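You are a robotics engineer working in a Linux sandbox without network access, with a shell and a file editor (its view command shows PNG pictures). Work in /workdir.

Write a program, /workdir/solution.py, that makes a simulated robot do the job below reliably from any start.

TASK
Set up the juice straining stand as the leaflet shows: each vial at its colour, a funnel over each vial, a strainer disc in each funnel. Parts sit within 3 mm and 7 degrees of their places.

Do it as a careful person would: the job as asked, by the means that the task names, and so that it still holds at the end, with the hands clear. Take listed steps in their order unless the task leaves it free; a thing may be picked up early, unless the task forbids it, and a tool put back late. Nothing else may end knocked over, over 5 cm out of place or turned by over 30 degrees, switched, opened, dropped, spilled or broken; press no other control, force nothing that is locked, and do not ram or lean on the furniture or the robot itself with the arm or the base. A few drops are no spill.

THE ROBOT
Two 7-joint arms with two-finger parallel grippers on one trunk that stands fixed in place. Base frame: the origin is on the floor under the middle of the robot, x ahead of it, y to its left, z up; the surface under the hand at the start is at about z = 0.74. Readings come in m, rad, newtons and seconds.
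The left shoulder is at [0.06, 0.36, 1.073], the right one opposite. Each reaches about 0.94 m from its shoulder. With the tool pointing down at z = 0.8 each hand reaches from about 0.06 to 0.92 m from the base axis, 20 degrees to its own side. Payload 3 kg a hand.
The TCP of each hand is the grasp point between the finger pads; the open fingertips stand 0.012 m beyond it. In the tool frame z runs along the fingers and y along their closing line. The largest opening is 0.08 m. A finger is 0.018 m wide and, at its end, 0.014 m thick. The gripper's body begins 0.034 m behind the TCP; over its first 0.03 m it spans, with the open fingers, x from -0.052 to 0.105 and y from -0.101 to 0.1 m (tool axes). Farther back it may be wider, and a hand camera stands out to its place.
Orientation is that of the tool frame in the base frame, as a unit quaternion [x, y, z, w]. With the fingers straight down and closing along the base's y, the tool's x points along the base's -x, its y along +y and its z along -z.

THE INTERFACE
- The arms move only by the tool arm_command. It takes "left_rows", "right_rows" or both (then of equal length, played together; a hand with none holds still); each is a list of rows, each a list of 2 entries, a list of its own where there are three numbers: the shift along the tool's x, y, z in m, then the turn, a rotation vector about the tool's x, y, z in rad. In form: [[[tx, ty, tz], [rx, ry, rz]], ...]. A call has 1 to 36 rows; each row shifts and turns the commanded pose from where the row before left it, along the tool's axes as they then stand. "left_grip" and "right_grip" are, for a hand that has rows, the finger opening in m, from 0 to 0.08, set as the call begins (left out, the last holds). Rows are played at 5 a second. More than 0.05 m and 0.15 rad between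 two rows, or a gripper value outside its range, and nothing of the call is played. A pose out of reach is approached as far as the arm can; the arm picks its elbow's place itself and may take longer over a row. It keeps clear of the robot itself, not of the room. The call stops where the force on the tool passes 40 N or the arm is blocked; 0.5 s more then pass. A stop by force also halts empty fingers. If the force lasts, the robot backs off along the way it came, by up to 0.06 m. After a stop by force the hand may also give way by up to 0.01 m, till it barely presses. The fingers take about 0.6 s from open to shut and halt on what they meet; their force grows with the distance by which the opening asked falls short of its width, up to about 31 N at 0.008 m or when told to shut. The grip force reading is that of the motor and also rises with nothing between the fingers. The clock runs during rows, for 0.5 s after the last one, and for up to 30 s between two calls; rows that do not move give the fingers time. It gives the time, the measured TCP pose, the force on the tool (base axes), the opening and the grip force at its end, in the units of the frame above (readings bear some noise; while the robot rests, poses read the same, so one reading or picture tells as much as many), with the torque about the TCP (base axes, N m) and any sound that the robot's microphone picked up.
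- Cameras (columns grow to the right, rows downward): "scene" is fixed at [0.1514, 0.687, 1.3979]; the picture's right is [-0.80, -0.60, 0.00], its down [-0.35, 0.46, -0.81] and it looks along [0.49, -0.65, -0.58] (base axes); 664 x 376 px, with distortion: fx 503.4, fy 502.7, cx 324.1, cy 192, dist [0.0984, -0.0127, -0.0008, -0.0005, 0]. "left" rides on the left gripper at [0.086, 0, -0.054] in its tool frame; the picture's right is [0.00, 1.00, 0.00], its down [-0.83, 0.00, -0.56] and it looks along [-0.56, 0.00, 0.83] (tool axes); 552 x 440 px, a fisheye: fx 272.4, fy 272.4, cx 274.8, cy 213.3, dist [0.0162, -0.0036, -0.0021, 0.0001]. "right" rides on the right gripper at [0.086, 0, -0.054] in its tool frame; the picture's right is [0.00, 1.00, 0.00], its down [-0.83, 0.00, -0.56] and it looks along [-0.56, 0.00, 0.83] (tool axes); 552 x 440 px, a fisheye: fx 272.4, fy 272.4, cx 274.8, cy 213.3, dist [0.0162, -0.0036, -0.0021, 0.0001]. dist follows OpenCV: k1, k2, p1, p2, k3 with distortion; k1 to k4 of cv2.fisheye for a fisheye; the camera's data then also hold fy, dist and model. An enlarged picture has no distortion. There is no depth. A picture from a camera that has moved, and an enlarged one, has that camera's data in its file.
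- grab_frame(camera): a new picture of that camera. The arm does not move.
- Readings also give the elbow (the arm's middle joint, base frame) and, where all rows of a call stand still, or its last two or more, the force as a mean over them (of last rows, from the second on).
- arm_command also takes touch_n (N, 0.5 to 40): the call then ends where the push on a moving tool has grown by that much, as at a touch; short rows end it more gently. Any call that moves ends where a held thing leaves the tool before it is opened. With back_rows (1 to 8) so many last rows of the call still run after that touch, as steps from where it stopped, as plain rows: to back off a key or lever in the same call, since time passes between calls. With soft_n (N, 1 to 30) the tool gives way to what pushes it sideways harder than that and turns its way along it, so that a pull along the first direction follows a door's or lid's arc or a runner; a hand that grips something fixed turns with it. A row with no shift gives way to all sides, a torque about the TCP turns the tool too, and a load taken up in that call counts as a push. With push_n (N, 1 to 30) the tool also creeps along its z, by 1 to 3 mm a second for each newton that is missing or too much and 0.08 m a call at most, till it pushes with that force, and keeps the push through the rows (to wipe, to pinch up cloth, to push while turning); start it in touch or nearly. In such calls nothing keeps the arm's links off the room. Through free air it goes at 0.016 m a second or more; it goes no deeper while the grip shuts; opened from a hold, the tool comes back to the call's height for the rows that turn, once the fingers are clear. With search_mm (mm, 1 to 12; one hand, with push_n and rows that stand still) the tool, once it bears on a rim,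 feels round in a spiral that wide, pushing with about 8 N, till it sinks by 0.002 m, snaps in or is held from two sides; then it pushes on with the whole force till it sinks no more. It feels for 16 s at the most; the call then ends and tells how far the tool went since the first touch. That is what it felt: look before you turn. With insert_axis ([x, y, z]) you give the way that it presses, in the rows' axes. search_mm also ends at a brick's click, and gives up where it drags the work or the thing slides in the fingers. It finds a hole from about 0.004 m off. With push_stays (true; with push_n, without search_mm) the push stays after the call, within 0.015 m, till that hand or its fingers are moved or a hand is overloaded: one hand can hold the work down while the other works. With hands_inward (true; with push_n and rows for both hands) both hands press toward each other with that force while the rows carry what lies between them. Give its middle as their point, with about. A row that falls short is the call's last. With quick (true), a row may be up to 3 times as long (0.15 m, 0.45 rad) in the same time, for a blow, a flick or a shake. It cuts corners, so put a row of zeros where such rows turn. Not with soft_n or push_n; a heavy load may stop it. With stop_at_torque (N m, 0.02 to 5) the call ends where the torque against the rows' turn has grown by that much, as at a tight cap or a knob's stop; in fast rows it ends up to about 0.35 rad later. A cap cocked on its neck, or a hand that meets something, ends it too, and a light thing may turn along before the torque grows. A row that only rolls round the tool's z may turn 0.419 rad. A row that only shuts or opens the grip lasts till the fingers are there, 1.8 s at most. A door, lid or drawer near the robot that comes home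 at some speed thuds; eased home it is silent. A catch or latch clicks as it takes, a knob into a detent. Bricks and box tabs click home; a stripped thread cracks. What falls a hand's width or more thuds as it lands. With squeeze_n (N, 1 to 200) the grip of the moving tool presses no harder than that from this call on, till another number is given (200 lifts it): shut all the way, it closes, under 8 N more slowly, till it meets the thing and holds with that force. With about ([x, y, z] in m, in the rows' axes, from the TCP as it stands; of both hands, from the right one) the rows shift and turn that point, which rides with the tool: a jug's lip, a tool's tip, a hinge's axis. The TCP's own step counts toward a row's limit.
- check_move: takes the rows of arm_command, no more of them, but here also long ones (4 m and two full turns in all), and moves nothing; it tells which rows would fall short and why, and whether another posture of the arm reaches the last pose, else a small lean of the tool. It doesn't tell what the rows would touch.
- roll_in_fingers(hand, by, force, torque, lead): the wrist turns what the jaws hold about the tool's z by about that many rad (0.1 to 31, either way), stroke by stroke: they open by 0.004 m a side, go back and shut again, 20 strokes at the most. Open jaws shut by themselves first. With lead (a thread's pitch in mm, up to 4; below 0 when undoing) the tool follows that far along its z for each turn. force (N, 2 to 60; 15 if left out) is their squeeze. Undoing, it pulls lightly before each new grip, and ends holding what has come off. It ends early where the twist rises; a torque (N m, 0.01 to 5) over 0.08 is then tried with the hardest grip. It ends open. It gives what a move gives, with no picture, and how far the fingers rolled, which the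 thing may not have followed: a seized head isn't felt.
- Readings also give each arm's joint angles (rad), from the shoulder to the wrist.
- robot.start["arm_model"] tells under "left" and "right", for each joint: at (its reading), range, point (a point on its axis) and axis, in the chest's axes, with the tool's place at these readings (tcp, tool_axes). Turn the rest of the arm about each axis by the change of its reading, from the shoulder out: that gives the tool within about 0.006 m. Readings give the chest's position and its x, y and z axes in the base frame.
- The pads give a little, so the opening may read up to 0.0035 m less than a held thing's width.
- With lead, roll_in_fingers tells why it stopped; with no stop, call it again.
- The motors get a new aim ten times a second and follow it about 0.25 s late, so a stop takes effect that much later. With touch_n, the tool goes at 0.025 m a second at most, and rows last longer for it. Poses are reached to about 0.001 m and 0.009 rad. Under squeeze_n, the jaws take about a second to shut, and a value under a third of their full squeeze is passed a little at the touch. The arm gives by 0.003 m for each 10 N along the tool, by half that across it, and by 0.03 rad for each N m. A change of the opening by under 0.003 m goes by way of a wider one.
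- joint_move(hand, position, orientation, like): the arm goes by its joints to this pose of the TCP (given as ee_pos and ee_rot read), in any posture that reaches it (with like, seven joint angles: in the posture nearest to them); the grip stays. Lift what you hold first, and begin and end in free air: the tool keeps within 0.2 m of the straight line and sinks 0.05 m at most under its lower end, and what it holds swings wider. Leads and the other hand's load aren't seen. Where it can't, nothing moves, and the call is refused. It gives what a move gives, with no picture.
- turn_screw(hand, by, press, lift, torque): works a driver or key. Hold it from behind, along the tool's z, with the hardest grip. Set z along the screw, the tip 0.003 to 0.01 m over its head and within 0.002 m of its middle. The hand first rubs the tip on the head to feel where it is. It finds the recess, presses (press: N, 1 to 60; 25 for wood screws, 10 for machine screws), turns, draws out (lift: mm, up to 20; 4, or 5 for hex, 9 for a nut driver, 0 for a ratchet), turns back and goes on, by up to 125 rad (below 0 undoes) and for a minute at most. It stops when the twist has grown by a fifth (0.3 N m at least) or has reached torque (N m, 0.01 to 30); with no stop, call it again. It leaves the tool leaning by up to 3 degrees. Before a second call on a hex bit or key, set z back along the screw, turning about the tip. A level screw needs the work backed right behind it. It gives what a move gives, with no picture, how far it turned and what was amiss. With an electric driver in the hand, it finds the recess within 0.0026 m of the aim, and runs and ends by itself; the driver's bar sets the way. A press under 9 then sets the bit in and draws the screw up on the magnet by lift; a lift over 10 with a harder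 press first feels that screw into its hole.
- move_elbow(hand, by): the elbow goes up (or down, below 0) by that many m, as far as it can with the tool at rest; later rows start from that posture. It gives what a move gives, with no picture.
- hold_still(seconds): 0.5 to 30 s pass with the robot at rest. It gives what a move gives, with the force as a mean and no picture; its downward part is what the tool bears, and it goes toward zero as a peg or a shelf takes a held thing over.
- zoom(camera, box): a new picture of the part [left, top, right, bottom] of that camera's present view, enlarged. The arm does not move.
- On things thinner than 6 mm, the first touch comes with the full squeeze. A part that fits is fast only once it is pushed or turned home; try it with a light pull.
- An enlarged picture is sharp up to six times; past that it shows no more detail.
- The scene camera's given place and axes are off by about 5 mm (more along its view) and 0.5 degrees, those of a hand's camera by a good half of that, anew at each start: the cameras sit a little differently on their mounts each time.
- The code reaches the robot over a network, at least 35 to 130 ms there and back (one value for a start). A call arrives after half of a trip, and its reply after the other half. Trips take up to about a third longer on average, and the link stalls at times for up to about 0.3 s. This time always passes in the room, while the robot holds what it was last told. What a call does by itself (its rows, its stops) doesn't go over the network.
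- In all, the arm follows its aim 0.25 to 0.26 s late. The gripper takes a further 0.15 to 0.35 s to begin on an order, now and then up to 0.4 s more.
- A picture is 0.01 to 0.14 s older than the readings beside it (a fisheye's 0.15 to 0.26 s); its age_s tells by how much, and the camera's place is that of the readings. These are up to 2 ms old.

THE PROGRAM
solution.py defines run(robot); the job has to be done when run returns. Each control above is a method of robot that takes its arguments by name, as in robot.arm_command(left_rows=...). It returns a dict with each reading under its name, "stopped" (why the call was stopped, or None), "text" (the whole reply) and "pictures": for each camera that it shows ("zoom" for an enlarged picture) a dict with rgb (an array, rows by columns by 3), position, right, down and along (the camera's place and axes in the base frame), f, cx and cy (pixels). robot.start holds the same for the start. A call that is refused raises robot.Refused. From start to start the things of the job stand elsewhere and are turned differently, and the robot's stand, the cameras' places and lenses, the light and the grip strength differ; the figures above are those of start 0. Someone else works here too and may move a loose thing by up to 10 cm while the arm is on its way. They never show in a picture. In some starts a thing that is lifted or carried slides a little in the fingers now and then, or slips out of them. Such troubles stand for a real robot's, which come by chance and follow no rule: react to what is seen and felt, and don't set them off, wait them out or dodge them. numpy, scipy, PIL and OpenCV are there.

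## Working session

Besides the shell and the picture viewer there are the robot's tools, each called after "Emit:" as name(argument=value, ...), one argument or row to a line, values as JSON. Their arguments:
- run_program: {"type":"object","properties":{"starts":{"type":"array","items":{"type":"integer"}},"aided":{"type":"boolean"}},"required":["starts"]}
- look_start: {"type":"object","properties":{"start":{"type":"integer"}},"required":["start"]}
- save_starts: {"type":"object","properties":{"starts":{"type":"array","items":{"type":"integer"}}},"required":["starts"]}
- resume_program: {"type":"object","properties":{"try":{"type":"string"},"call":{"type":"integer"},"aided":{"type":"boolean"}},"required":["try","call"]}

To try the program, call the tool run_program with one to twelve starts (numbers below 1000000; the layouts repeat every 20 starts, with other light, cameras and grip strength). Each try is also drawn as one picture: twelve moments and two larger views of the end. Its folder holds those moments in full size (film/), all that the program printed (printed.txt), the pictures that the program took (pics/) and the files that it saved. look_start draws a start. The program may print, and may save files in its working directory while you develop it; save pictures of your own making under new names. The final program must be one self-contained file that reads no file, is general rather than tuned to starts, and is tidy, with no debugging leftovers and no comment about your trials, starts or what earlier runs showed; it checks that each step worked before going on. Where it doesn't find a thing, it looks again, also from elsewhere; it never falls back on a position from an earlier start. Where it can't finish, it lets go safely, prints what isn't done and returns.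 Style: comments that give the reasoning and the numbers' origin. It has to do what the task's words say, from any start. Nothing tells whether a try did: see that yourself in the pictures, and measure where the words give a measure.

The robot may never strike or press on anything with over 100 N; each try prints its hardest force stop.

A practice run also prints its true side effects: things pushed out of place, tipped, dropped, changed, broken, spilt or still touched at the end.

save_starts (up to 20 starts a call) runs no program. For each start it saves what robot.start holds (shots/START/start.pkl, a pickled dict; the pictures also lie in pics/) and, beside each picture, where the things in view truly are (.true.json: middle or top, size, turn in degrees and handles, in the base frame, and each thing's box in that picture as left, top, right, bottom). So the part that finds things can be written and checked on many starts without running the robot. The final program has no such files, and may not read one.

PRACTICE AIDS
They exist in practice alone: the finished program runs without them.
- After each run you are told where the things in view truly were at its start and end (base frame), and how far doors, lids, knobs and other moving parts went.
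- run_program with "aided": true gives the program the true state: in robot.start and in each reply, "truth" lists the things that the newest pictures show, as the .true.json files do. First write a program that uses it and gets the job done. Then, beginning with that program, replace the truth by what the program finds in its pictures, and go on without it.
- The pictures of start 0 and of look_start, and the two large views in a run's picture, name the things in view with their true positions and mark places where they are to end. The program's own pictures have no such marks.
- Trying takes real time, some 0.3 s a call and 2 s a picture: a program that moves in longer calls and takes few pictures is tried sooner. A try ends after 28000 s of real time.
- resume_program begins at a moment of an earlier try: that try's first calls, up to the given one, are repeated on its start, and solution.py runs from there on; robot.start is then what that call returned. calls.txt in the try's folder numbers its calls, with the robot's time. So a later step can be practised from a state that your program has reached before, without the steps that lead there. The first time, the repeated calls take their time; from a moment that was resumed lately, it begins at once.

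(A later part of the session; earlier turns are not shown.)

```bash
cd /workdir; cat src/c_motion.py src/d_bench.py
```

```text
# ---------------------------------------------------------------------------------------------
# Arms

class Trouble(Exception):
    """A step did not go as planned. The job takes stock and tries again."""


STILL = [[0.0, 0.0, 0.0], [0.0, 0.0, 0.0]]
OPEN = 0.08


def glide(start, end, step=0.025, long_way=False):
    """Poses a row apart on the straight line to end, with the closing line kept level.

    The turn is a swing about the vertical, either way round, and a tilt in the tool's frame.
    """
    swing = np.angle(complex(*end[:2, 1]) / complex(*start[:2, 1]))
    if long_way:
        swing -= np.copysign(2 * np.pi, swing)
    tilt = Rotation.from_matrix(start[:3, :3].T @ turn(-swing * UP) @ end[:3, :3]).as_rotvec()
    shift = end[:3, 3] - start[:3, 3]
    count = int(max(np.linalg.norm(shift) / step, (abs(swing) + np.linalg.norm(tilt)) / 0.14)) + 1
    return [pose(turn(share * swing * UP) @ start[:3, :3] @ turn(share * tilt),
                 start[:3, 3] + share * shift) for share in np.arange(1, count + 1) / count]


def withdrawn(tool, length):
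    """The pose so far up, but square to the closing line, so that open fingers slide off a part."""
    return shifted(tool, length * unit(UP - tool[2, 1] * tool[:3, 1]))


def rows_along(start, path):
    steps = [np.linalg.inv(a) @ b for a, b in zip([start, *path], path)]
    return [[step[:3, 3].tolist(), Rotation.from_matrix(step[:3, :3]).as_rotvec().tolist()]
            for step in steps]


class Arm:
    """One arm with its hand and camera. Every move is counted from the pose that it last read."""

    LIMB_RADIUS = 0.075
    ELBOW_RADIUS = 0.135  # its housing stands out to the sides

    def __init__(self, robot, name):
        self.robot, self.name = robot, name
        self.side = 1 if name == 'left' else -1
        model, chest = robot.start['arm_model'][name], np.array(robot.start['chest position'])
        self.home, self.limits = np.array(model['at']), np.array(model['range']).T
        self.axes, self.points = unit(np.array(model['axis'])), model['point'] + chest
        self.home_tool = pose(np.transpose(model['tool_axes']), model['tcp'] + chest)
        self.mount = Mount()
        self.read(robot.start)

    def rest(self, wall):
        """A pose high up and to its own side, so that the other arm can pass under it."""
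        return pose(DOWNWARD, (0.50, max(0.42 * self.side, wall + 0.16), 1.20))

    def read(self, reply):
        self.tool = pose(Rotation.from_quat(reply[f'{self.name}_ee_rot']).as_matrix(),
                         reply[f'{self.name}_ee_pos'])
        self.joints = np.array(reply[f'{self.name}_joint angles'])
        self.width = reply[f'{self.name}_gripper_width']

    def is_at(self, target, shift, angle):
        return distance(self.tool, target) < shift and angle_between(self.tool, target) < angle

    def chain(self, joints):
        """The tool's pose, and each joint's point and axis, at these joint angles."""
        frame, points, axes = np.eye(4), [], []
        rotations = turn(self.axes * (joints - self.home)[:, None])
        for rotation, point, axis in zip(rotations, self.points, self.axes):
            frame = frame @ pose(rotation, point - rotation @ point)
            points.append(apply(frame, point))
            axes.append(frame[:3, :3] @ axis)
        return frame @ self.home_tool, np.array(points), np.array(axes)

    def foresee(self, joints, path, margin=0.06):
        """The joint angles at the path's end and the limbs' middles, elbow first, along it.

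        Like the robot, it moves the joints as little as it can. The result is None if that
        leads out of reach or brings a joint within the margin of its stop. A joint that is
        there already may stay.
        """
        low = np.minimum(self.limits[0] + margin, joints - 0.02)
        high = np.maximum(self.limits[1] - margin, joints + 0.02)
        limbs = []
        for target in path:
            for _ in range(8):
                tool, points, axes = self.chain(joints)
                twist = Rotation.from_matrix(target[:3, :3] @ tool[:3, :3].T).as_rotvec()
                error = np.r_[target[:3, 3] - tool[:3, 3], 0.2 * twist]
                if np.linalg.norm(error) < 5e-4:
                    break
                gain = np.vstack([np.cross(axes, tool[:3, 3] - points).T, 0.2 * axes.T])
                joints = joints + gain.T @ np.linalg.solve(gain @ gain.T + 1e-4 * np.eye(6), error)
            else:
                return None
            if np.any(joints < low) or np.any(joints > high):
                return None
            limbs.append([*np.linspace(points[3], points[4], 5), apply(tool, -0.21 * UP)])
        return joints, np.array(limbs)

    def stretch(self, tool):
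        """About how far the wrist would be from the shoulder. It is 0.207 m behind the TCP and
        0.088 m to the side, which it turns to the shoulder."""
        x, y, z = into(tool, self.points[0])
        return np.hypot(np.hypot(x, y) - 0.088, z + 0.207)

    def can_follow(self, path):
        """Asks the robot, which also knows its own body, about at most 36 poses of the path."""
        chosen = np.unique(np.linspace(0, len(path) - 1, 36).round().astype(int))
        rows = rows_along(self.tool, [path[i] for i in chosen])
        try:
            reply = self.robot.check_move(**{f'{self.name}_rows': rows})
        except self.robot.Refused:
            return False
        return 'short' not in reply['text']

    def command(self, rows, grip=None, **options):
        """Plays the rows and returns the reply of the last call, which may be a stopped one."""
        if grip is not None:
            options[f'{self.name}_grip'] = float(grip)
        for first in range(0, len(rows), 36):
            reply = self.robot.arm_command(**{f'{self.name}_rows': rows[first:first + 36]},
                                           **options)
            self.read(reply)
            if reply['stopped']:
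                break
        return reply

    def follow(self, path, grip=None):
        """Goes along the path through free air. Two still rows let the lagging arm catch up."""
        reply = self.command(rows_along(self.tool, path) + [STILL] * 2, grip)
        if reply['stopped'] or not self.is_at(path[-1], 0.012, 0.06):
            raise Trouble(f"the {self.name} hand did not arrive: {reply['stopped']}")

    def settle(self, target):
        """Friction leaves the tool about 1 mm off; a few more nudges bring it within 0.3 mm."""
        for _ in range(3):
            if self.is_at(target, 0.0003, 0.01):
                break
            self.follow(glide(self.tool, target))

    def feel(self, target, step, force):
        """Goes toward the target in rows of this length till the push grows by so many newtons."""
        return self.command(rows_along(self.tool, glide(self.tool, target, step)) + [STILL],
                            touch_n=force)

    def grip(self, opening):
        self.command([STILL], opening)

    def better_posture(self):
        """The usual joint angles for this pose if the elbow has wandered 3 cm from them, or None."""
        for long_way in (False, True):
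            foreseen = self.foresee(self.home, glide(self.home_tool, self.tool, 0.05, long_way))
            if foreseen and abs(foreseen[0][6] - self.joints[6]) < 2:  # wound the same way
                elbow, usual = (self.chain(joints)[1][3] for joints in (self.joints, foreseen[0]))
                return foreseen[0] if np.linalg.norm(elbow - usual) > 0.03 else None
        return None

    def take_posture(self, tool, joints):
        orientation = Rotation.from_matrix(tool[:3, :3]).as_quat()
        self.read(self.robot.joint_move(hand=self.name, position=tool[:3, 3].tolist(),
                                        orientation=orientation.tolist(), like=joints.tolist()))

    def look(self):
        picture = self.robot.grab_frame(camera=self.name)['pictures'][self.name]
        return View(picture, self.mount, self.width)


# ---------------------------------------------------------------------------------------------
# What is where

STEPS = (VIAL, PILLAR, BAR, FUNNEL, DISC)  # the leaflet's order
NEEDED = {BAR: 1, VIAL: 5, DISC: 5, FUNNEL: 5, PILLAR: 2}  # searched for in this order
# An outline on its own thing matches by 0.5 to 0.9, on another thing mostly by under 0.4.
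SURE = 0.58  # enough without a closer look
FOUND = 0.44
THERE = 0.36  # enough where the thing is expected, and in a single view


class Seat:
    """A place for a part: its frame, in that of the thing that bears it.

    depth: how far above this place the part first meets what bears it, if it is off centre.
    """

    def __init__(self, shape, bearer, position, depth, hue=None, rotation=np.eye(3)):
        self.shape, self.bearer, self.depth, self.hue = shape, bearer, depth, hue
        self.local = pose(rotation, position)
        self.cost = 0.0  # of a spare seat: that of the move onward

    @property
    def at(self):
        return self.bearer.at @ self.local

    def holds(self, part):
        """Within 3 mm and 5 degrees. A part in a hole cannot be that far off; one on its rim is."""
        return (part.axis @ self.at[:3, 2] > np.cos(np.radians(5))
                and distance(part.at, self.at) < 0.003)

    def straighten(self, part):
        """The pose in this seat that is the least turn from the part's present one."""
        if self.shape is BAR:
            return min(spins(BAR, self.at), key=lambda at: angle_between(at, part.at))
        return pose(turn(turn_between(part.axis, self.at[:3, 2])) @ part.at[:3, :3], self.at[:3, 3])


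def find_base(views, low, high):
    """The base, if the views show it within this box."""
    search = Search(views, [])
    guesses = search.plates(BASE, TABLE + BASE.thickness, low, high, np.arange(-44, 45, 2))
    return next((base for base, score in search.best(guesses, STANDING) if score > 0.42), None)


class Bench:
    """The things on the table as last seen."""

    def __init__(self):
        self.base = self.rack = self.leaflet = None
        self.origin = None  # where the base first stood, which tells where the table is
        self.parts = []
        self.label_hues = []
        self.at_first = None  # a Search of the first views, in which all parts are accounted for

    @property
    def things(self):
        return [thing for thing in (self.base, self.rack, self.leaflet) if thing] + self.parts

    @property
    def area(self):
        """The box of table top round the base in which loose parts can stand."""
        return self.origin[:2] + (-0.2, -0.58), self.origin[:2] + (0.38, 0.6)

    @property
    def wall(self):
        """The y of the wall to the right. It stands some 0.05 m beyond the end of the table."""
        return self.area[0][1] - 0.055

    def without(self, thing):
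        return [other for other in self.things if other is not thing]

    def of(self, shape):
        return [part for part in self.parts if part.shape is shape]

    def lacking(self):
        return [shape for shape, count in NEEDED.items() if len(self.of(shape)) < count]

    def complete(self):
        return bool(self.rack and self.leaflet and not self.lacking())

    def seats(self, shape):
        """The leaflet's places for this shape, from left to right, as far as their bearers stand."""
        if shape is VIAL:
            return [Seat(VIAL, self.base, (0, y, -HOLE_DEPTH), HOLE_DEPTH, hue)
                    for y, hue in zip(VIAL_HOLES, self.label_hues)]
        if shape is PILLAR:
            return [Seat(PILLAR, self.base, (0, y, -HOLE_DEPTH), HOLE_DEPTH) for y in PILLAR_HOLES]
        if shape is BAR:
            top = SHOULDER - HOLE_DEPTH + BAR.thickness
            return [Seat(BAR, self.base, (0, 0, top), PILLAR.height - SHOULDER)]
        if shape is FUNNEL:
            seats = [Seat(FUNNEL, bar, (0, y, -CUP), CUP)
                     for bar in self.placed(BAR) for y in VIAL_HOLES]
        else:
            seats = [Seat(DISC, funnel, CUP_FLOOR * UP, FUNNEL.height - CUP_FLOOR)
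                     for funnel in self.placed(FUNNEL)]
        return sorted(seats, key=lambda seat: -seat.at[1, 3])

    def rack_seats(self):
        return [Seat(FUNNEL, self.rack, hole - CUP * UP, CUP) for hole in RACK_HOLES if self.rack]

    def spare_seats(self, part, lying=False):
        """Free places where the part can wait, out of the stand's way; near and roomy ones first."""
        shape = part.shape
        if shape is FUNNEL and not lying:  # on the table it would stand on its thin stem
            return self.free(self.rack_seats())
        # From 0.125 m beside the row of holes, the hand's body (0.102 m) clears what stands in them.
        if shape is BAR:
            spots = product((-0.155, -0.14, -0.127, 0.127, 0.14), np.arange(-0.2, 0.21, 0.01), [0])
        else:
            spots = [(x, y, 0) for x in (-0.14, -0.07, 0, 0.07, 0.14)
                     for y in np.arange(-0.48, 0.5, 0.03) if abs(x) > 0.1 or abs(y) > 0.27]
        spots = np.array(list(spots))
        rotations = [turn(heading * np.pi / 6 * UP) @ turn([0, np.radians(lean), 0])
                     for heading in range(12) for lean in shape.leans] if lying else [np.eye(3)]
        seats = [Seat(shape, self.base, position, 0, rotation=rotation)
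                 for rotation in rotations
                 for position in spots - (rotation @ shape.middle) * [1, 1, 0]
                 - (BASE.thickness + (shape.cloud @ rotation[2]).min()) * UP]
        points = np.array([apply(seat.at, shape.cloud if shape is BAR else shape.corners)
                           for seat in seats])
        gaps = np.min([other.distance(points).min(1) for other in self.without(part)], 0)
        costs = [distance(seat.at, part.at) for seat in seats] - 4 * np.minimum(gaps, 0.05 + 0.05 * lying)
        varied, apart = [], 0.11 if lying else 0.045
        for seat in (seats[i] for i in np.argsort(costs) if gaps[i] > 0.008):
            if all(distance(seat.local, other.local) + 0.13 * angle_between(seat.local, other.local)
                   > apart for other in varied):
                varied.append(seat)
                if len(varied) == (48 if lying else 16):
                    break
        return varied

    def as_built_up_to(self, part, others=()):
        """A copy with the part, all parts of earlier steps in their places, and the other others."""
        bench, earlier = copy(self), STEPS[:STEPS.index(part.shape)]
        bench.parts = [part] + [other for other in others if other.shape not in earlier]
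        for shape in earlier:
            for seat in bench.seats(shape):
                bench.parts.append(Thing(shape, seat.at))
                bench.parts[-1].bearer = seat.bearer
        return bench

    def tasks(self, parts):
        """Pairs of one of these parts and a free place of the leaflet for it.

        Funnels and discs go in from left to right, so the right hand has room beside each.
        """
        return [(part, seat) for part in parts for seat in self.free(self.seats(part.shape))[
            :1 if part.shape in (FUNNEL, DISC) else None] if self.suits(part, seat)]

    def label_for(self, hue):
        return max(self.label_hues, key=lambda label: np.cos(label - hue))

    def suits(self, part, seat):
        """A vial belongs at the label that is nearest to it in hue; other parts are all alike."""
        return seat.hue is None or seat.hue == self.label_for(part.hue)

    def placed(self, shape):
        return [part for part in self.of(shape) if part.bearer]

    def loose(self, shape):
        return [part for part in self.of(shape) if not part.bearer]

    def free(self, seats):
        return [seat for seat in seats
                if all(distance(part.at, seat.at) > 0.012 for part in self.of(seat.shape))]

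    def note_seat(self, part):
        """Records whether the part is in a place of the leaflet that is right for it."""
        part.bearer = next((seat.bearer for seat in self.seats(part.shape)
                            if seat.holds(part) and self.suits(part, seat)), None)

    def shift(self, thing, at):
        """Records a new pose for the thing; what it bears goes with it."""
        change = at @ np.linalg.inv(thing.at)
        thing.at = at
        for part in self.parts:
            if part.bearer is thing:
                self.shift(part, change @ part.at)

    def forget(self, part):
        for other in [other for other in self.parts if other.bearer is part]:
            self.forget(other)
        if part in self.parts:
            self.parts.remove(part)

    def refit(self, thing, views, held=(), least=THERE):
        """Measures the thing anew. Returns whether it is there, or None if the views cannot tell."""
        others = self.without(thing) + list(held)
        trial = Thing(thing.shape, thing.at)
        views = best_views(trial, views, others)
        fit(trial, SETTLED if thing.lean < 0.05 else RESTING, views, others)
        score, share = match(trial, views, others)
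        if share < 0.15:
            return None
        if score > least:
            self.shift(thing, trial.at)
            return True
        return False if share > 0.4 else None

    def review(self, views, reach):
        """Checks the parts within reach of a camera. Forgets and returns those that are gone.

        A part in its place was measured better then, before others hid it, so it keeps its pose.
        """
        gone = []
        for part in self.parts:
            near = [view for view in views if np.linalg.norm(part.middle - view.eye) < reach
                    and view.visible_outline(part, self.things)[2] > 0.6]
            before = part.at
            if near and self.refit(part, near) is False:
                gone.append(part)
            if part.bearer:
                self.shift(part, before)
        for part in gone:
            self.forget(part)
        return gone

    def read_labels(self, views):
        chosen = best_views(self.base, views)
        patch = plane_grid((LABEL_X - 0.006, -0.015), (LABEL_X + 0.007, 0.016), 0, 0.003)
        self.label_hues = [
            np.angle(tint(apply(self.base.at, patch.reshape(-1, 3) + (0, y, 0)), chosen, []))
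            for y in VIAL_HOLES]

    def plausible(self, part, views):
        """Rules out a guess that is clutter seen from the first, or a vial of no lacking colour."""
        if self.at_first and self.at_first.rate(
                part, best_views(part, self.at_first.views, self.at_first.known)) > 0.3:
            return False
        if part.shape is not VIAL:
            return True
        colour = tint_of(part, views, self.things)
        hues = [hue for hue in self.label_hues
                if all(self.label_for(vial.hue) != hue for vial in self.of(VIAL))]
        # The palest vial has a saturation of 0.17, and each is within 15 degrees of its label.
        return (abs(colour) > 0.1 and self.label_for(np.angle(colour)) in hues
                and np.cos(self.label_for(np.angle(colour)) - np.angle(colour)) > 0.8)

    def admit(self, part, views):
        """Takes in a part that has been found, if one is lacking and it is no known part."""
        if part.shape in self.lacking() and self.plausible(part, views) and all(
                np.linalg.norm(part.middle - other.middle) > 0.018 for other in self.parts):
            if part.shape is VIAL:
                part.hue = np.angle(tint_of(part, views, self.things))
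            tell_ends(part, views, self.things)
            self.parts.append(part)
            self.note_seat(part)

    def find_fixtures(self, views):
        """Searches for the base, the rack and the leaflet, unless they are where they were."""
        low, high = self.area
        if self.refit(self.base, views) is False and (base := find_base(views, low, high)):
            self.shift(self.base, base.at)
        if not self.rack:  # it is screwed to the table
            search = Search(views, [self.base])
            guesses = search.plates(RACK, TABLE + RACK_TOP, low, high, np.arange(-40, 41, 4))
            self.rack = next((rack for rack, score in search.best(guesses, STANDING)
                              if score > 0.32), None)  # funnels may hide all its holes
        if not self.leaflet or self.refit(self.leaflet, views) is False:
            search, middle = Search(views, [self.base]), self.base.middle[:2]
            guesses = search.leaflets(middle + (0.05, -0.3), middle + (0.36, 0.3))
            self.leaflet = next((leaflet for leaflet, score in search.best(guesses, STANDING)
                                 if score > FOUND), self.leaflet)

    def find_upright(self, views):
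        """Takes in the lacking parts that plainly stand in a seat or on the table."""
        for shape in self.lacking():
            for seat in self.free(self.seats(shape) + (self.rack_seats() if shape is FUNNEL else [])):
                part = Thing(shape, seat.at)
                if self.refit(part, views, least=FOUND):
                    self.admit(part, views)
            if shape in self.lacking():
                search = Search(views, self.things)
                guesses = self.guesses(search, shape, 4 * NEEDED[shape] + 4, True, leans=(0,))
                for part, score in search.best(guesses, STANDING, NEEDED[shape]):
                    if score > SURE:
                        self.admit(part, views)

    def guesses(self, search, shape, count, on_table, box=None, leans=None):
        """Guesses for a part on the table, or else on or against a thing."""
        low, high = box or self.area
        # A funnel may also lie upside down, or at any lean with its stem under something.
        leans = on_table and (leans or (0, *shape.leans, *(30, 45, 74, 180) * (shape is FUNNEL)))
        if shape is BAR:
            return [guess for rise in ([0] if leans else np.arange(0.012, 0.11, 0.012))
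                    for guess in search.plates(BAR, TABLE + BAR.thickness + rise, low, high,
                                               np.arange(-90, 90, 2))]
        layers = TABLE + Search.CUBE * np.arange(0.5, 1 if leans else 6)
        centres = np.vstack([plane_grid(low, high, z, Search.CUBE).reshape(-1, 3) for z in layers])
        if self.leaflet:
            _, along, out = into(self.leaflet.at, centres).T
            centres = centres[(out > 0) | (np.abs(along) > 0.2)]  # nothing gets behind it
        if leans:
            return search.rounds(shape, search.busy(centres)[:250], count, leans)
        gaps = np.min([thing.distance(centres) for thing in self.without(self.leaflet)], 0)
        return search.rounds(shape, search.busy(centres[gaps < 0.04])[:100], count)

    def suspects(self, views, on_table):
        """Where the lacking parts might be, with how well they match there."""
        search = Search(views, self.things)
        guesses = ([guess for guess in self.guesses(search, shape, 30, on_table)
                    if self.plausible(guess, views)] for shape in self.lacking())
        return [suspect for some in guesses for suspect in search.best(some, LOOSE, 4)]

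    def identify(self, guess, views):
        """The lacking part that best explains close views of the guess's spot, and its match."""
        search, found = Search(views, self.things), [(guess, 0.0)]
        box = guess.middle[:2] - 0.03, guess.middle[:2] + 0.035
        for shape in self.lacking():
            guesses = (self.guesses(search, shape, 10, True, box)
                       + self.guesses(search, shape, 10, False, box))
            found += search.best(guesses + [copy(guess)] * (guess.shape is shape), LOOSE)
        return max(found, key=lambda pair: pair[1])
```

```bash
cd /workdir; cat src/e_plan.py
```

```text
# ---------------------------------------------------------------------------------------------
# Planning

FINGER_GAP = 0.006  # between each open finger and the part: twice the arm's and the camera's error
TIGHT, ROOMY = 0.003, 0.012  # the least distance to other things at a grip, and on the way
SAG = 0.008  # more room under a carried part, which may slide down in the fingers
HOVER = ROOMY + SAG + 0.001  # from so far above the rim of its seat a part is aimed
LOOKOUT = TABLE + 0.21  # at this height the hand passes over all parts
LYING = np.radians(12)  # a part that leans less is straightened by the closing pads
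TILTS = (0, 10, -10, 20, -20, 30, -30, 38, -38, 45, -45, 52, -52, 60, -60)
STEEPEST = 68  # degrees of tilt; beyond that the wrist comes down to the things on the table


class Room:
    """Tells how far a hand, an arm or a carried part stays from all the rest.

    A plan under way has to survive new measurements, so then it is lenient: it adds 2 mm to
    every distance and lets the joints come nearer to their stops.
    """

    def __init__(self, bench, things, lenient=False):
        self.bench, self.things = bench, things
        self.slack, self.margin = (0.002, 0.06) if lenient else (0.0, 0.15)
        self.clouds, self.wall = [thing.cloud for thing in things], bench.wall
        self.lows = np.array([cloud.min(0) for cloud in self.clouds]) - ROOMY
        self.highs = np.array([cloud.max(0) for cloud in self.clouds]) + ROOMY

    def gap(self, solid, at, floor=TABLE + 0.001):
        """The distance to the nearest thing, or ROOMY if that is more; 0 if under the floor."""
        corners = apply(at, solid.corners)
        low, high = corners.min(0), corners.max(0)
        if low[2] + self.slack < floor:
            return 0.0
        gap = low[1] - self.wall - 0.008
        for i in np.flatnonzero(((self.lows < high) & (self.highs > low)).all(1)):
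            local = into(at, self.clouds[i])
            local = local[(np.abs(local - solid.ball) < solid.extent + ROOMY).all(1)]
            if len(local):
                gap = min(gap, solid.distance(local).min())
                if isinstance(self.things[i].shape, Plate):  # its points lie further apart
                    gap = min(gap, self.things[i].distance(corners).min())
            if gap < -0.002:
                break
        return min(ROOMY, gap + self.slack)

    def cost(self, hand, tool):
        """Small for a roomy pose with the fingers straight down; endless if it is too tight."""
        tilt = np.degrees(np.arccos(np.clip(-tool[2, 2], -1, 1)))
        gap = self.gap(hand, tool) if tilt < STEEPEST else 0
        return 3 * ((ROOMY - gap) / (ROOMY - TIGHT)) ** 2 + (tilt / 45) ** 2 if gap > TIGHT else np.inf

    def admits(self, arm, joints, path):
        """The joint angles at the end of the path if the arm can follow it freely, else None."""
        foreseen = arm.foresee(joints, path, self.margin)
        if foreseen:
            joints, limbs = foreseen
            gap = min(limbs[..., 1].min() - self.wall - ROOMY, limbs[..., 2].min() - TABLE,
                      *(thing.distance(limbs).min() for thing in self.things))
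            elbow_gaps = limbs[:, 0, 1] - self.wall
            if (gap + 4 * self.slack > arm.LIMB_RADIUS
                    and elbow_gaps.min() + 4 * self.slack > min(arm.ELBOW_RADIUS, elbow_gaps[0])):
                return joints
        return None

    def route(self, arm, joints, start, end, hand, load=None, floor=TABLE + ROOMY):
        """A path that rises, crosses as low as is roomy and sinks, with the joints at its end.

        From or to a pose high up it crosses on a slope, as the reach is shorter up there. Far
        out the hand cannot turn, so then it may have to draw back 0.12 m for that.
        load: a carried part's shape and its pose in the tool frame.
        """
        solids = [(hand, np.eye(4), 0)] + ([(*load, SAG)] if load else [])
        backs = [0.12 * (arm.stretch(tool) > 0.65) * unit((arm.points[0] - tool[:3, 3]) * [1, 1, 0])
                 for tool in (start, end)]
        for draw_back, long_way in product((False, True)[:1 + np.any(backs)], (False, True)):
            for rise in (0, 0.015, 0.03, 0.045, 0.06, 0.08, 0.11, 0.15, 0.2):
                height = min(max(start[2, 3], end[2, 3]), LOOKOUT) + rise
                a, b = (shifted(tool, max(0, height - tool[2, 3]) * UP) for tool in (start, end))
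                near_a, near_b = map(shifted, (a, b), draw_back * np.array(backs))
                # A repeated pose is a still row, which keeps the arm from cutting the corner.
                across = glide(a, near_a) + glide(near_a, near_b, long_way=long_way) + glide(near_b, b)
                if all(self.gap(solid, shifted(tool @ local, -sag * UP), floor) >= ROOMY
                       for tool in across for solid, local, sag in solids):
                    up, down = glide(start, a), glide(b, end)
                    path = up + across + down
                    least = min(TIGHT, self.gap(hand, start) - 0.001)  # it may start in a tight spot
                    if (all(self.gap(hand, tool) > least for tool in up)
                            and all(self.gap(hand, tool) > TIGHT for tool in down)):
                        arrived = self.admits(arm, joints, path)
                        if arrived is not None:
                            return path, arrived
                    break
        return None


def cheapest(options, count):
    """So many of the options, which are tuples that begin with a cost, if that is finite."""
    return sorted((option for option in options if np.isfinite(option[0])),
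                  key=lambda option: option[0])[:count]


def swing_between(a, b):
    """The angle between the closing lines of a tool pose and of one or many others."""
    return abs(np.angle((b[..., 0, 1] + 1j * b[..., 1, 1]) / complex(*a[:2, 1])))


class Hold:
    """A way to hold a part: the tool's pose in the part's frame, and the part's width there."""

    def __init__(self, part, local, width):
        self.part, self.local, self.width = part, local, width
        self.opening = min(OPEN, width + 2 * FINGER_GAP)
        self.stuck = False  # whether the part has failed to go to a spare seat as well

    def fits(self):
        """Whether the open hand goes round the part without touching it."""
        return hand_solid(self.opening).distance(into(self.local, self.part.shape.cloud)).min() > TIGHT

    def least_tilt(self, seat):
        """Of the hand with the part in this seat, in degrees."""
        slant, lean = np.arccos(np.clip([-self.local[2, 2], seat.local[2, 2]], -1, 1))
        return np.degrees(abs(slant - lean))

    def deliveries(self, room, seat):
        """The tool poses with the part in this seat that are not too tight, with their costs."""
        hand = hand_solid(self.opening)
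        tools = [at @ self.local for at in spins(self.part.shape, seat.at)]
        return [(cost, tool) for tool in tools if np.isfinite(cost := room.cost(hand, tool))]

    def carry(self, room, arm, joints, start, seat, deliveries):
        """The path from start to a pose above the seat, by the best delivery that works, or None."""
        hand, load = hand_solid(self.width), (self.part.shape, np.linalg.inv(self.local))
        for _, place in cheapest([(cost + 0.2 * swing_between(start, tool) + strain(arm, tool), tool)
                                  for cost, tool in deliveries], 8):
            hover = shifted(place, (seat.depth + HOVER) * UP)
            routed = room.route(arm, joints, start, hover, hand, load)
            if routed and room.admits(arm, routed[1], glide(hover, place)) is not None:
                return routed[0]
        return None


def strain(arm, tool):
    """A cost for working with the arm nearly straight (0.72 m) or nearly folded (0.21 m)."""
    stretch = arm.stretch(tool)
    if not 0.225 < stretch < 0.716:
        return np.inf
    return (max(0, stretch - 0.64, 0.29 - stretch) / 0.05) ** 2


def resemblance(tool, others):
    return sum(distance(tool, other) < 0.02 and angle_between(tool, other) < 0.4 for other in others)


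def holds_of(part):
    """Yields a hold's cost, the least that a pick adds to it, the hold and its picks."""
    shape, lean = part.shape, np.degrees(part.lean)
    if isinstance(shape, Plate):
        groups, lifts = [(0, 0, [frame]) for frame in spins(shape, part.at)], (0, 0.004)
    elif np.sin(part.lean) < np.sin(LYING):  # upright or upside down
        groups, lifts = [(0, 180 * round(lean / 180), spins(shape, part.at))], (0,)
    else:  # only a nearly level closing line gets a finger to each side
        lifts = (0, 0.004, 0.008)
        level = turn(np.arctan2(part.axis[1], part.axis[0]) * UP) @ turn([0, part.lean, 0])
        groups = [(abs(roll) / 12, side, [pose(level @ turn(np.radians(spin + roll) * UP),
                                               part.at[:3, 3])])
                  for spin, side in ((0, lean), (180, -lean)) for roll in (0, 10, -10, 20, -20)]
    for rank, (spot, width) in enumerate(shape.grips):
        hand = hand_solid(Hold(part, None, width).opening)
        for (cost, side, frames), tilt in product(groups, TILTS):
            rotation = tool_turn(90 if isinstance(shape, Plate) else 0, tilt - side)
            local = pose(rotation, spot - PAD_MIDDLE * rotation[:, 2])
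            # Near the table the pads go as far above their place as keeps the hand off it.
            least = max(0, TABLE + 0.0015 - apply(frames[0] @ local, hand.corners)[:, 2].min())
            for lift in [least + extra for extra in lifts if least + extra < 0.0085]:
                picks = [shifted(frame @ local, lift * UP) for frame in frames]
                hold = Hold(part, np.linalg.inv(frames[0]) @ picks[0], width)
                yield cost + 0.25 * rank + lift / 0.004, (tilt / 45) ** 2, hold, picks


class Plan:
    """How one arm takes one part to one seat."""

    LOOK = 0.05  # above the pick, the camera has the part and its neighbours in clear view

    def __init__(self, arm, hold, pick, seat, deliveries, cost):
        self.arm, self.hold, self.pick, self.seat = arm, hold, pick, seat
        self.deliveries, self.cost = deliveries, cost
        self.approach = self.path = self.draw = self.gap = None

    def works(self, room):
        """Works out the paths and tells whether they are all free."""
        arm, part, hand = self.arm, self.hold.part, hand_solid(self.hold.opening)
        above = withdrawn(self.pick, self.LOOK)
        down = glide(above, self.pick, 0.01)
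        self.gap = min(room.gap(hand, tool) for tool in down)
        whole = Room(room.bench, room.things + [part])
        if self.gap <= TIGHT or any(whole.gap(hand, tool) <= TIGHT for tool in down):
            return False
        routed = whole.route(arm, arm.joints, arm.tool, above, hand)
        self.draw = self.way_out(room)
        if not routed or self.draw is None:
            return False
        drawn = shifted(self.pick, self.draw)
        down += glide(self.pick, drawn)
        joints = room.admits(arm, routed[1], down)
        carry = joints is not None and self.hold.carry(room, arm, joints, drawn, self.seat,
                                                       self.deliveries)
        if carry:
            self.approach, self.path = routed[0], routed[0] + down + carry
        return bool(carry)

    def way_out(self, room):
        """How the part has to be drawn out from under or between things before it can rise."""
        part, hand = self.hold.part, hand_solid(self.hold.width)
        if np.sin(part.lean) < np.sin(LYING):  # it may stand in a hole, so only what is overhead counts
            overhead = np.vstack(room.clouds)
            overhead = overhead[overhead[:, 2] > part.cloud[:, 2].max()]
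            covered = any(np.any(part.distance(overhead - rise * UP) < 0)
                          for rise in np.arange(0.01, 0.06, 0.01))
            return None if covered else np.zeros(3)
        near = [thing for thing in room.things if thing.distance(part.cloud).min() < 0.06]

        def gaps(offsets):
            points = np.vstack([part.cloud + offset for offset in offsets])
            return np.array([thing.distance(points).min() for thing in near])

        allowed = np.minimum(gaps([0]), 0.001) - 0.0005  # it may touch what it leans on already
        ways = [turn(np.radians(veer) * UP) @ unit(part.axis * [1, 1, 0])
                for veer in (0, 45, -45, 90, -90, 180)] + [part.axis * np.sign(part.axis[2])]
        for length, way, rise in product((0, 0.006, 0.012, 0.024, 0.036), ways, (0.002, 0.008)):
            draw = length * way + rise * UP
            if (np.all(gaps(np.linspace(0, 1, 7)[:, None] * draw) > allowed)
                    and np.all(gaps(draw + np.arange(0, 0.05, 0.004)[:, None] * UP) > 0.002)
                    and room.gap(hand, shifted(self.pick, draw)) > TIGHT):
                return draw
        return None


def plans(bench, arms, tasks, failed=(), tries=120, budget=np.inf):
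    """Yields workable plans for any of the tasks, which are pairs of part and seat, best first.

    A pick costs more for each of the failed ones that it resembles.
    """
    rooms = {part: Room(bench, bench.without(part)) for part, _ in tasks}
    holds = [(cost + seat.cost + least + (tilt / 45) ** 2, cost + seat.cost, hold, picks, seat)
             for part in rooms for cost, least, hold, picks in holds_of(part)
             for seat in (seat for other, seat in tasks if other is part)
             if (tilt := hold.least_tilt(seat)) < STEEPEST]
    holds = sorted((entry for entry in holds if entry[0] < budget), key=lambda entry: entry[0])
    waiting, known = [], {}
    for i, (_, cost, hold, picks, seat) in enumerate(holds):
        room, hand = rooms[hold.part], hand_solid(hold.opening)
        if hold not in known:
            known[hold] = [(extra + 2 * resemblance(pick, failed), pick) for pick in picks
                           if np.isfinite(extra := room.cost(hand, pick))]
        picks, key = known[hold] and hold.fits() and known[hold], (seat, hold.local.round(4).tobytes())
        if picks and key not in known:
            known[key] = hold.deliveries(room, seat)
        if picks and known[key]:
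            tools = np.array([tool for _, tool in known[key]])
            for arm in arms:
                there = np.array([extra + strain(arm, tool) for extra, tool in known[key]])
                for extra, pick in picks:
                    travel = 0.1 * swing_between(pick, arm.tool) + 0.8 * distance(arm.tool, pick)
                    total = (cost + extra + strain(arm, pick) + travel
                             + min(there + 0.2 * swing_between(pick, tools)))
                    if np.isfinite(total):
                        waiting.append(Plan(arm, hold, pick, seat, known[key], total))
        # A plan is tried once no hold that is still to come can give a better one.
        bound = holds[i + 1][0] if i + 1 < len(holds) else np.inf
        waiting.sort(key=lambda plan: -plan.cost)
        while waiting and waiting[-1].cost <= bound and tries:
            plan, tries = waiting.pop(), tries - 1
            if plan.works(rooms[plan.hold.part]):
                yield plan
        if not tries:
            return


def can_be_picked(room, arms, part):
    """A quick test, which leaves out the ways there and back."""
    return any(np.isfinite(min(strain(arm, pick) for arm in arms))
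               and room.gap(hand_solid(hold.opening), pick) > TIGHT and hold.fits()
               for _, _, hold, picks in holds_of(part) for pick in picks)


def stepping_stones(bench, arms, part, lying):
    """Yields spare seats from which the part can go on: to its place or, if it lies, upright."""
    others = [other for other in bench.parts if other is not part]
    for seat in bench.spare_seats(part, lying):
        ghost = copy(part)
        ghost.at = seat.at
        later = bench.as_built_up_to(ghost, others)
        tasks = later.tasks([ghost])
        for spare in later.spare_seats(ghost)[:3] if lying else ():
            spare.cost = 2.0  # one more move
            tasks.append((ghost, spare))
        if onward := next(plans(later, arms, tasks, tries=8, budget=6), None):
            seat.cost = onward.cost
            yield seat


def hindrance(room, arms, part):
    """By how far the part's good grips are out of easy reach, plus 0.02 m if the hand lacks room."""
    picks = [(max(0, min(abs(arm.stretch(pick) - 0.47) for arm in arms) - 0.215), hold, pick)
             for cost, _, hold, picks in holds_of(part) if cost < 1.2 and hold.fits()
             for pick in picks]
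    least = min((excess for excess, _, _ in picks), default=0) + 0.02
    for excess, hold, pick in picks:
        if excess < least and room.gap(hand_solid(hold.opening), pick) > 2 * TIGHT:
            least = excess
    return least


def push_lengths(room, arms, part, way):
    """Useful lengths of a push this way, each with the hindrance that is left after it.

    The part may stop short, so what is left 0.02 m earlier counts half. A round part turns and
    rolls, so it is not pushed far, and even a push that promises nothing may help.
    """
    (low, high), cloud = room.bench.area, part.cloud
    low, high = np.minimum(low + 0.03, cloud.min(0)[:2]), np.maximum(high - 0.03, cloud.max(0)[:2])
    allowed = [min(thing.distance(cloud).min(), 0) - 0.002 for thing in room.things]
    left, lengths = [hindrance(room, arms, part)] * 2, []
    to_beat = left[0] - 0.002
    for length in np.arange(1, 26 if part.shape is BAR else 9) / 100:
        moved = cloud + length * way
        if (np.any(moved[:, :2] < low - 0.001) or np.any(moved[:, :2] > high + 0.001) or any(
                thing.distance(moved).min() < gap for thing, gap in zip(room.things, allowed))):
            break
        left.append(hindrance(room, arms, Thing(part.shape, shifted(part.at, length * way))))
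        remains = (left[-1] + left[-3]) / 2
        if remains < to_beat or length == 0.03 and part.shape is not BAR:
            lengths.append((length, remains))
            to_beat = min(to_beat, remains - 0.002)
        if length >= 0.03 and not remains:
            break
    return lengths


def push_starts(part, heading):
    """Yields a cost and a pose of the closed hand, 5 mm behind the part and low on it."""
    hand, cloud, (way, across, _) = hand_solid(0), part.cloud, turn(heading * UP).T
    middle = (cloud.min(0) + cloud.max(0)) / 2
    for veer, tilt, rise, aside in product(range(0, 360, 15), (0, 12, -12, 22, -22, 35, 50),
                                           (0, 0.007, 0.014, 0.021), (0, -0.01, 0.01)):
        tool = pose(tool_turn(np.degrees(heading) + veer, tilt))
        height = cloud[:, 2].min() + 0.003 + rise - apply(tool, hand.corners)[:, 2].min()
        tool[:3, 3] = *(middle + aside * across - 0.008 * tool[:3, 2])[:2], height
        if height + 0.012 * tool[2, 2] < middle[2] + 0.003:  # or the tips would ride over it
            back = 0.25
            while back > 0 and (gap := hand.distance(into(tool, cloud + back * way)).min()) > 0.005:
                back -= gap - 0.004
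            if back > 0:  # a flat side of the fingers pushes straightest
                cost = 100 * (rise + abs(aside)) + 3 * np.sin(np.radians(2 * veer)) ** 2
                yield cost, shifted(tool, -back * way)


def pushes(bench, arms, part, failed):
    """Yields ways to push a part to where it is easier to pick up: arm, approach, start and end.

    It goes straight only if pushed at its middle, along or across its length; other pushes cost more.
    """
    room, whole, hand = Room(bench, bench.without(part)), Room(bench, bench.things), hand_solid(0)
    along, options = np.angle(complex(*part.at[:2, 1 if isinstance(part.shape, Plate) else 2])), []
    for hour in range(12):
        heading = along + hour * np.pi / 6
        way = turn(heading * UP)[:, 0]
        lengths, starts = push_lengths(room, arms, part, way), []
        for cost, start in push_starts(part, heading) if lengths else ():
            cost += room.cost(hand, start) + 3 * resemblance(start, failed) + 2 * (hour % 3 > 0)
            starts += [(cost + strain(arm, start) / 2 + distance(arm.tool, start), arm, start)
                       for arm in arms]
        for (cost, arm, start), (length, left) in product(cheapest(starts, 40), lengths):
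            end = shifted(start, (length + 0.005) * way)
            cost += (room.cost(hand, end) + strain(arm, end)) / 2 + 10 * length + 250 * left
            options.append((cost, arm, start, end))
    for _, arm, start, end in cheapest(options, 200):
        above = shifted(start, Plan.LOOK * UP)
        down = glide(above, start, 0.01)
        stroke = glide(start, end, 0.01) + glide(end, shifted(end, Plan.LOOK * UP), 0.01)
        if (all(whole.gap(hand, tool) > TIGHT for tool in down)
                and all(room.gap(hand, tool) > TIGHT for tool in stroke)):
            routed = whole.route(arm, arm.joints, arm.tool, above, hand)
            if routed and room.admits(arm, routed[1], down + stroke) is not None:
                yield arm, routed[0], start, end
```

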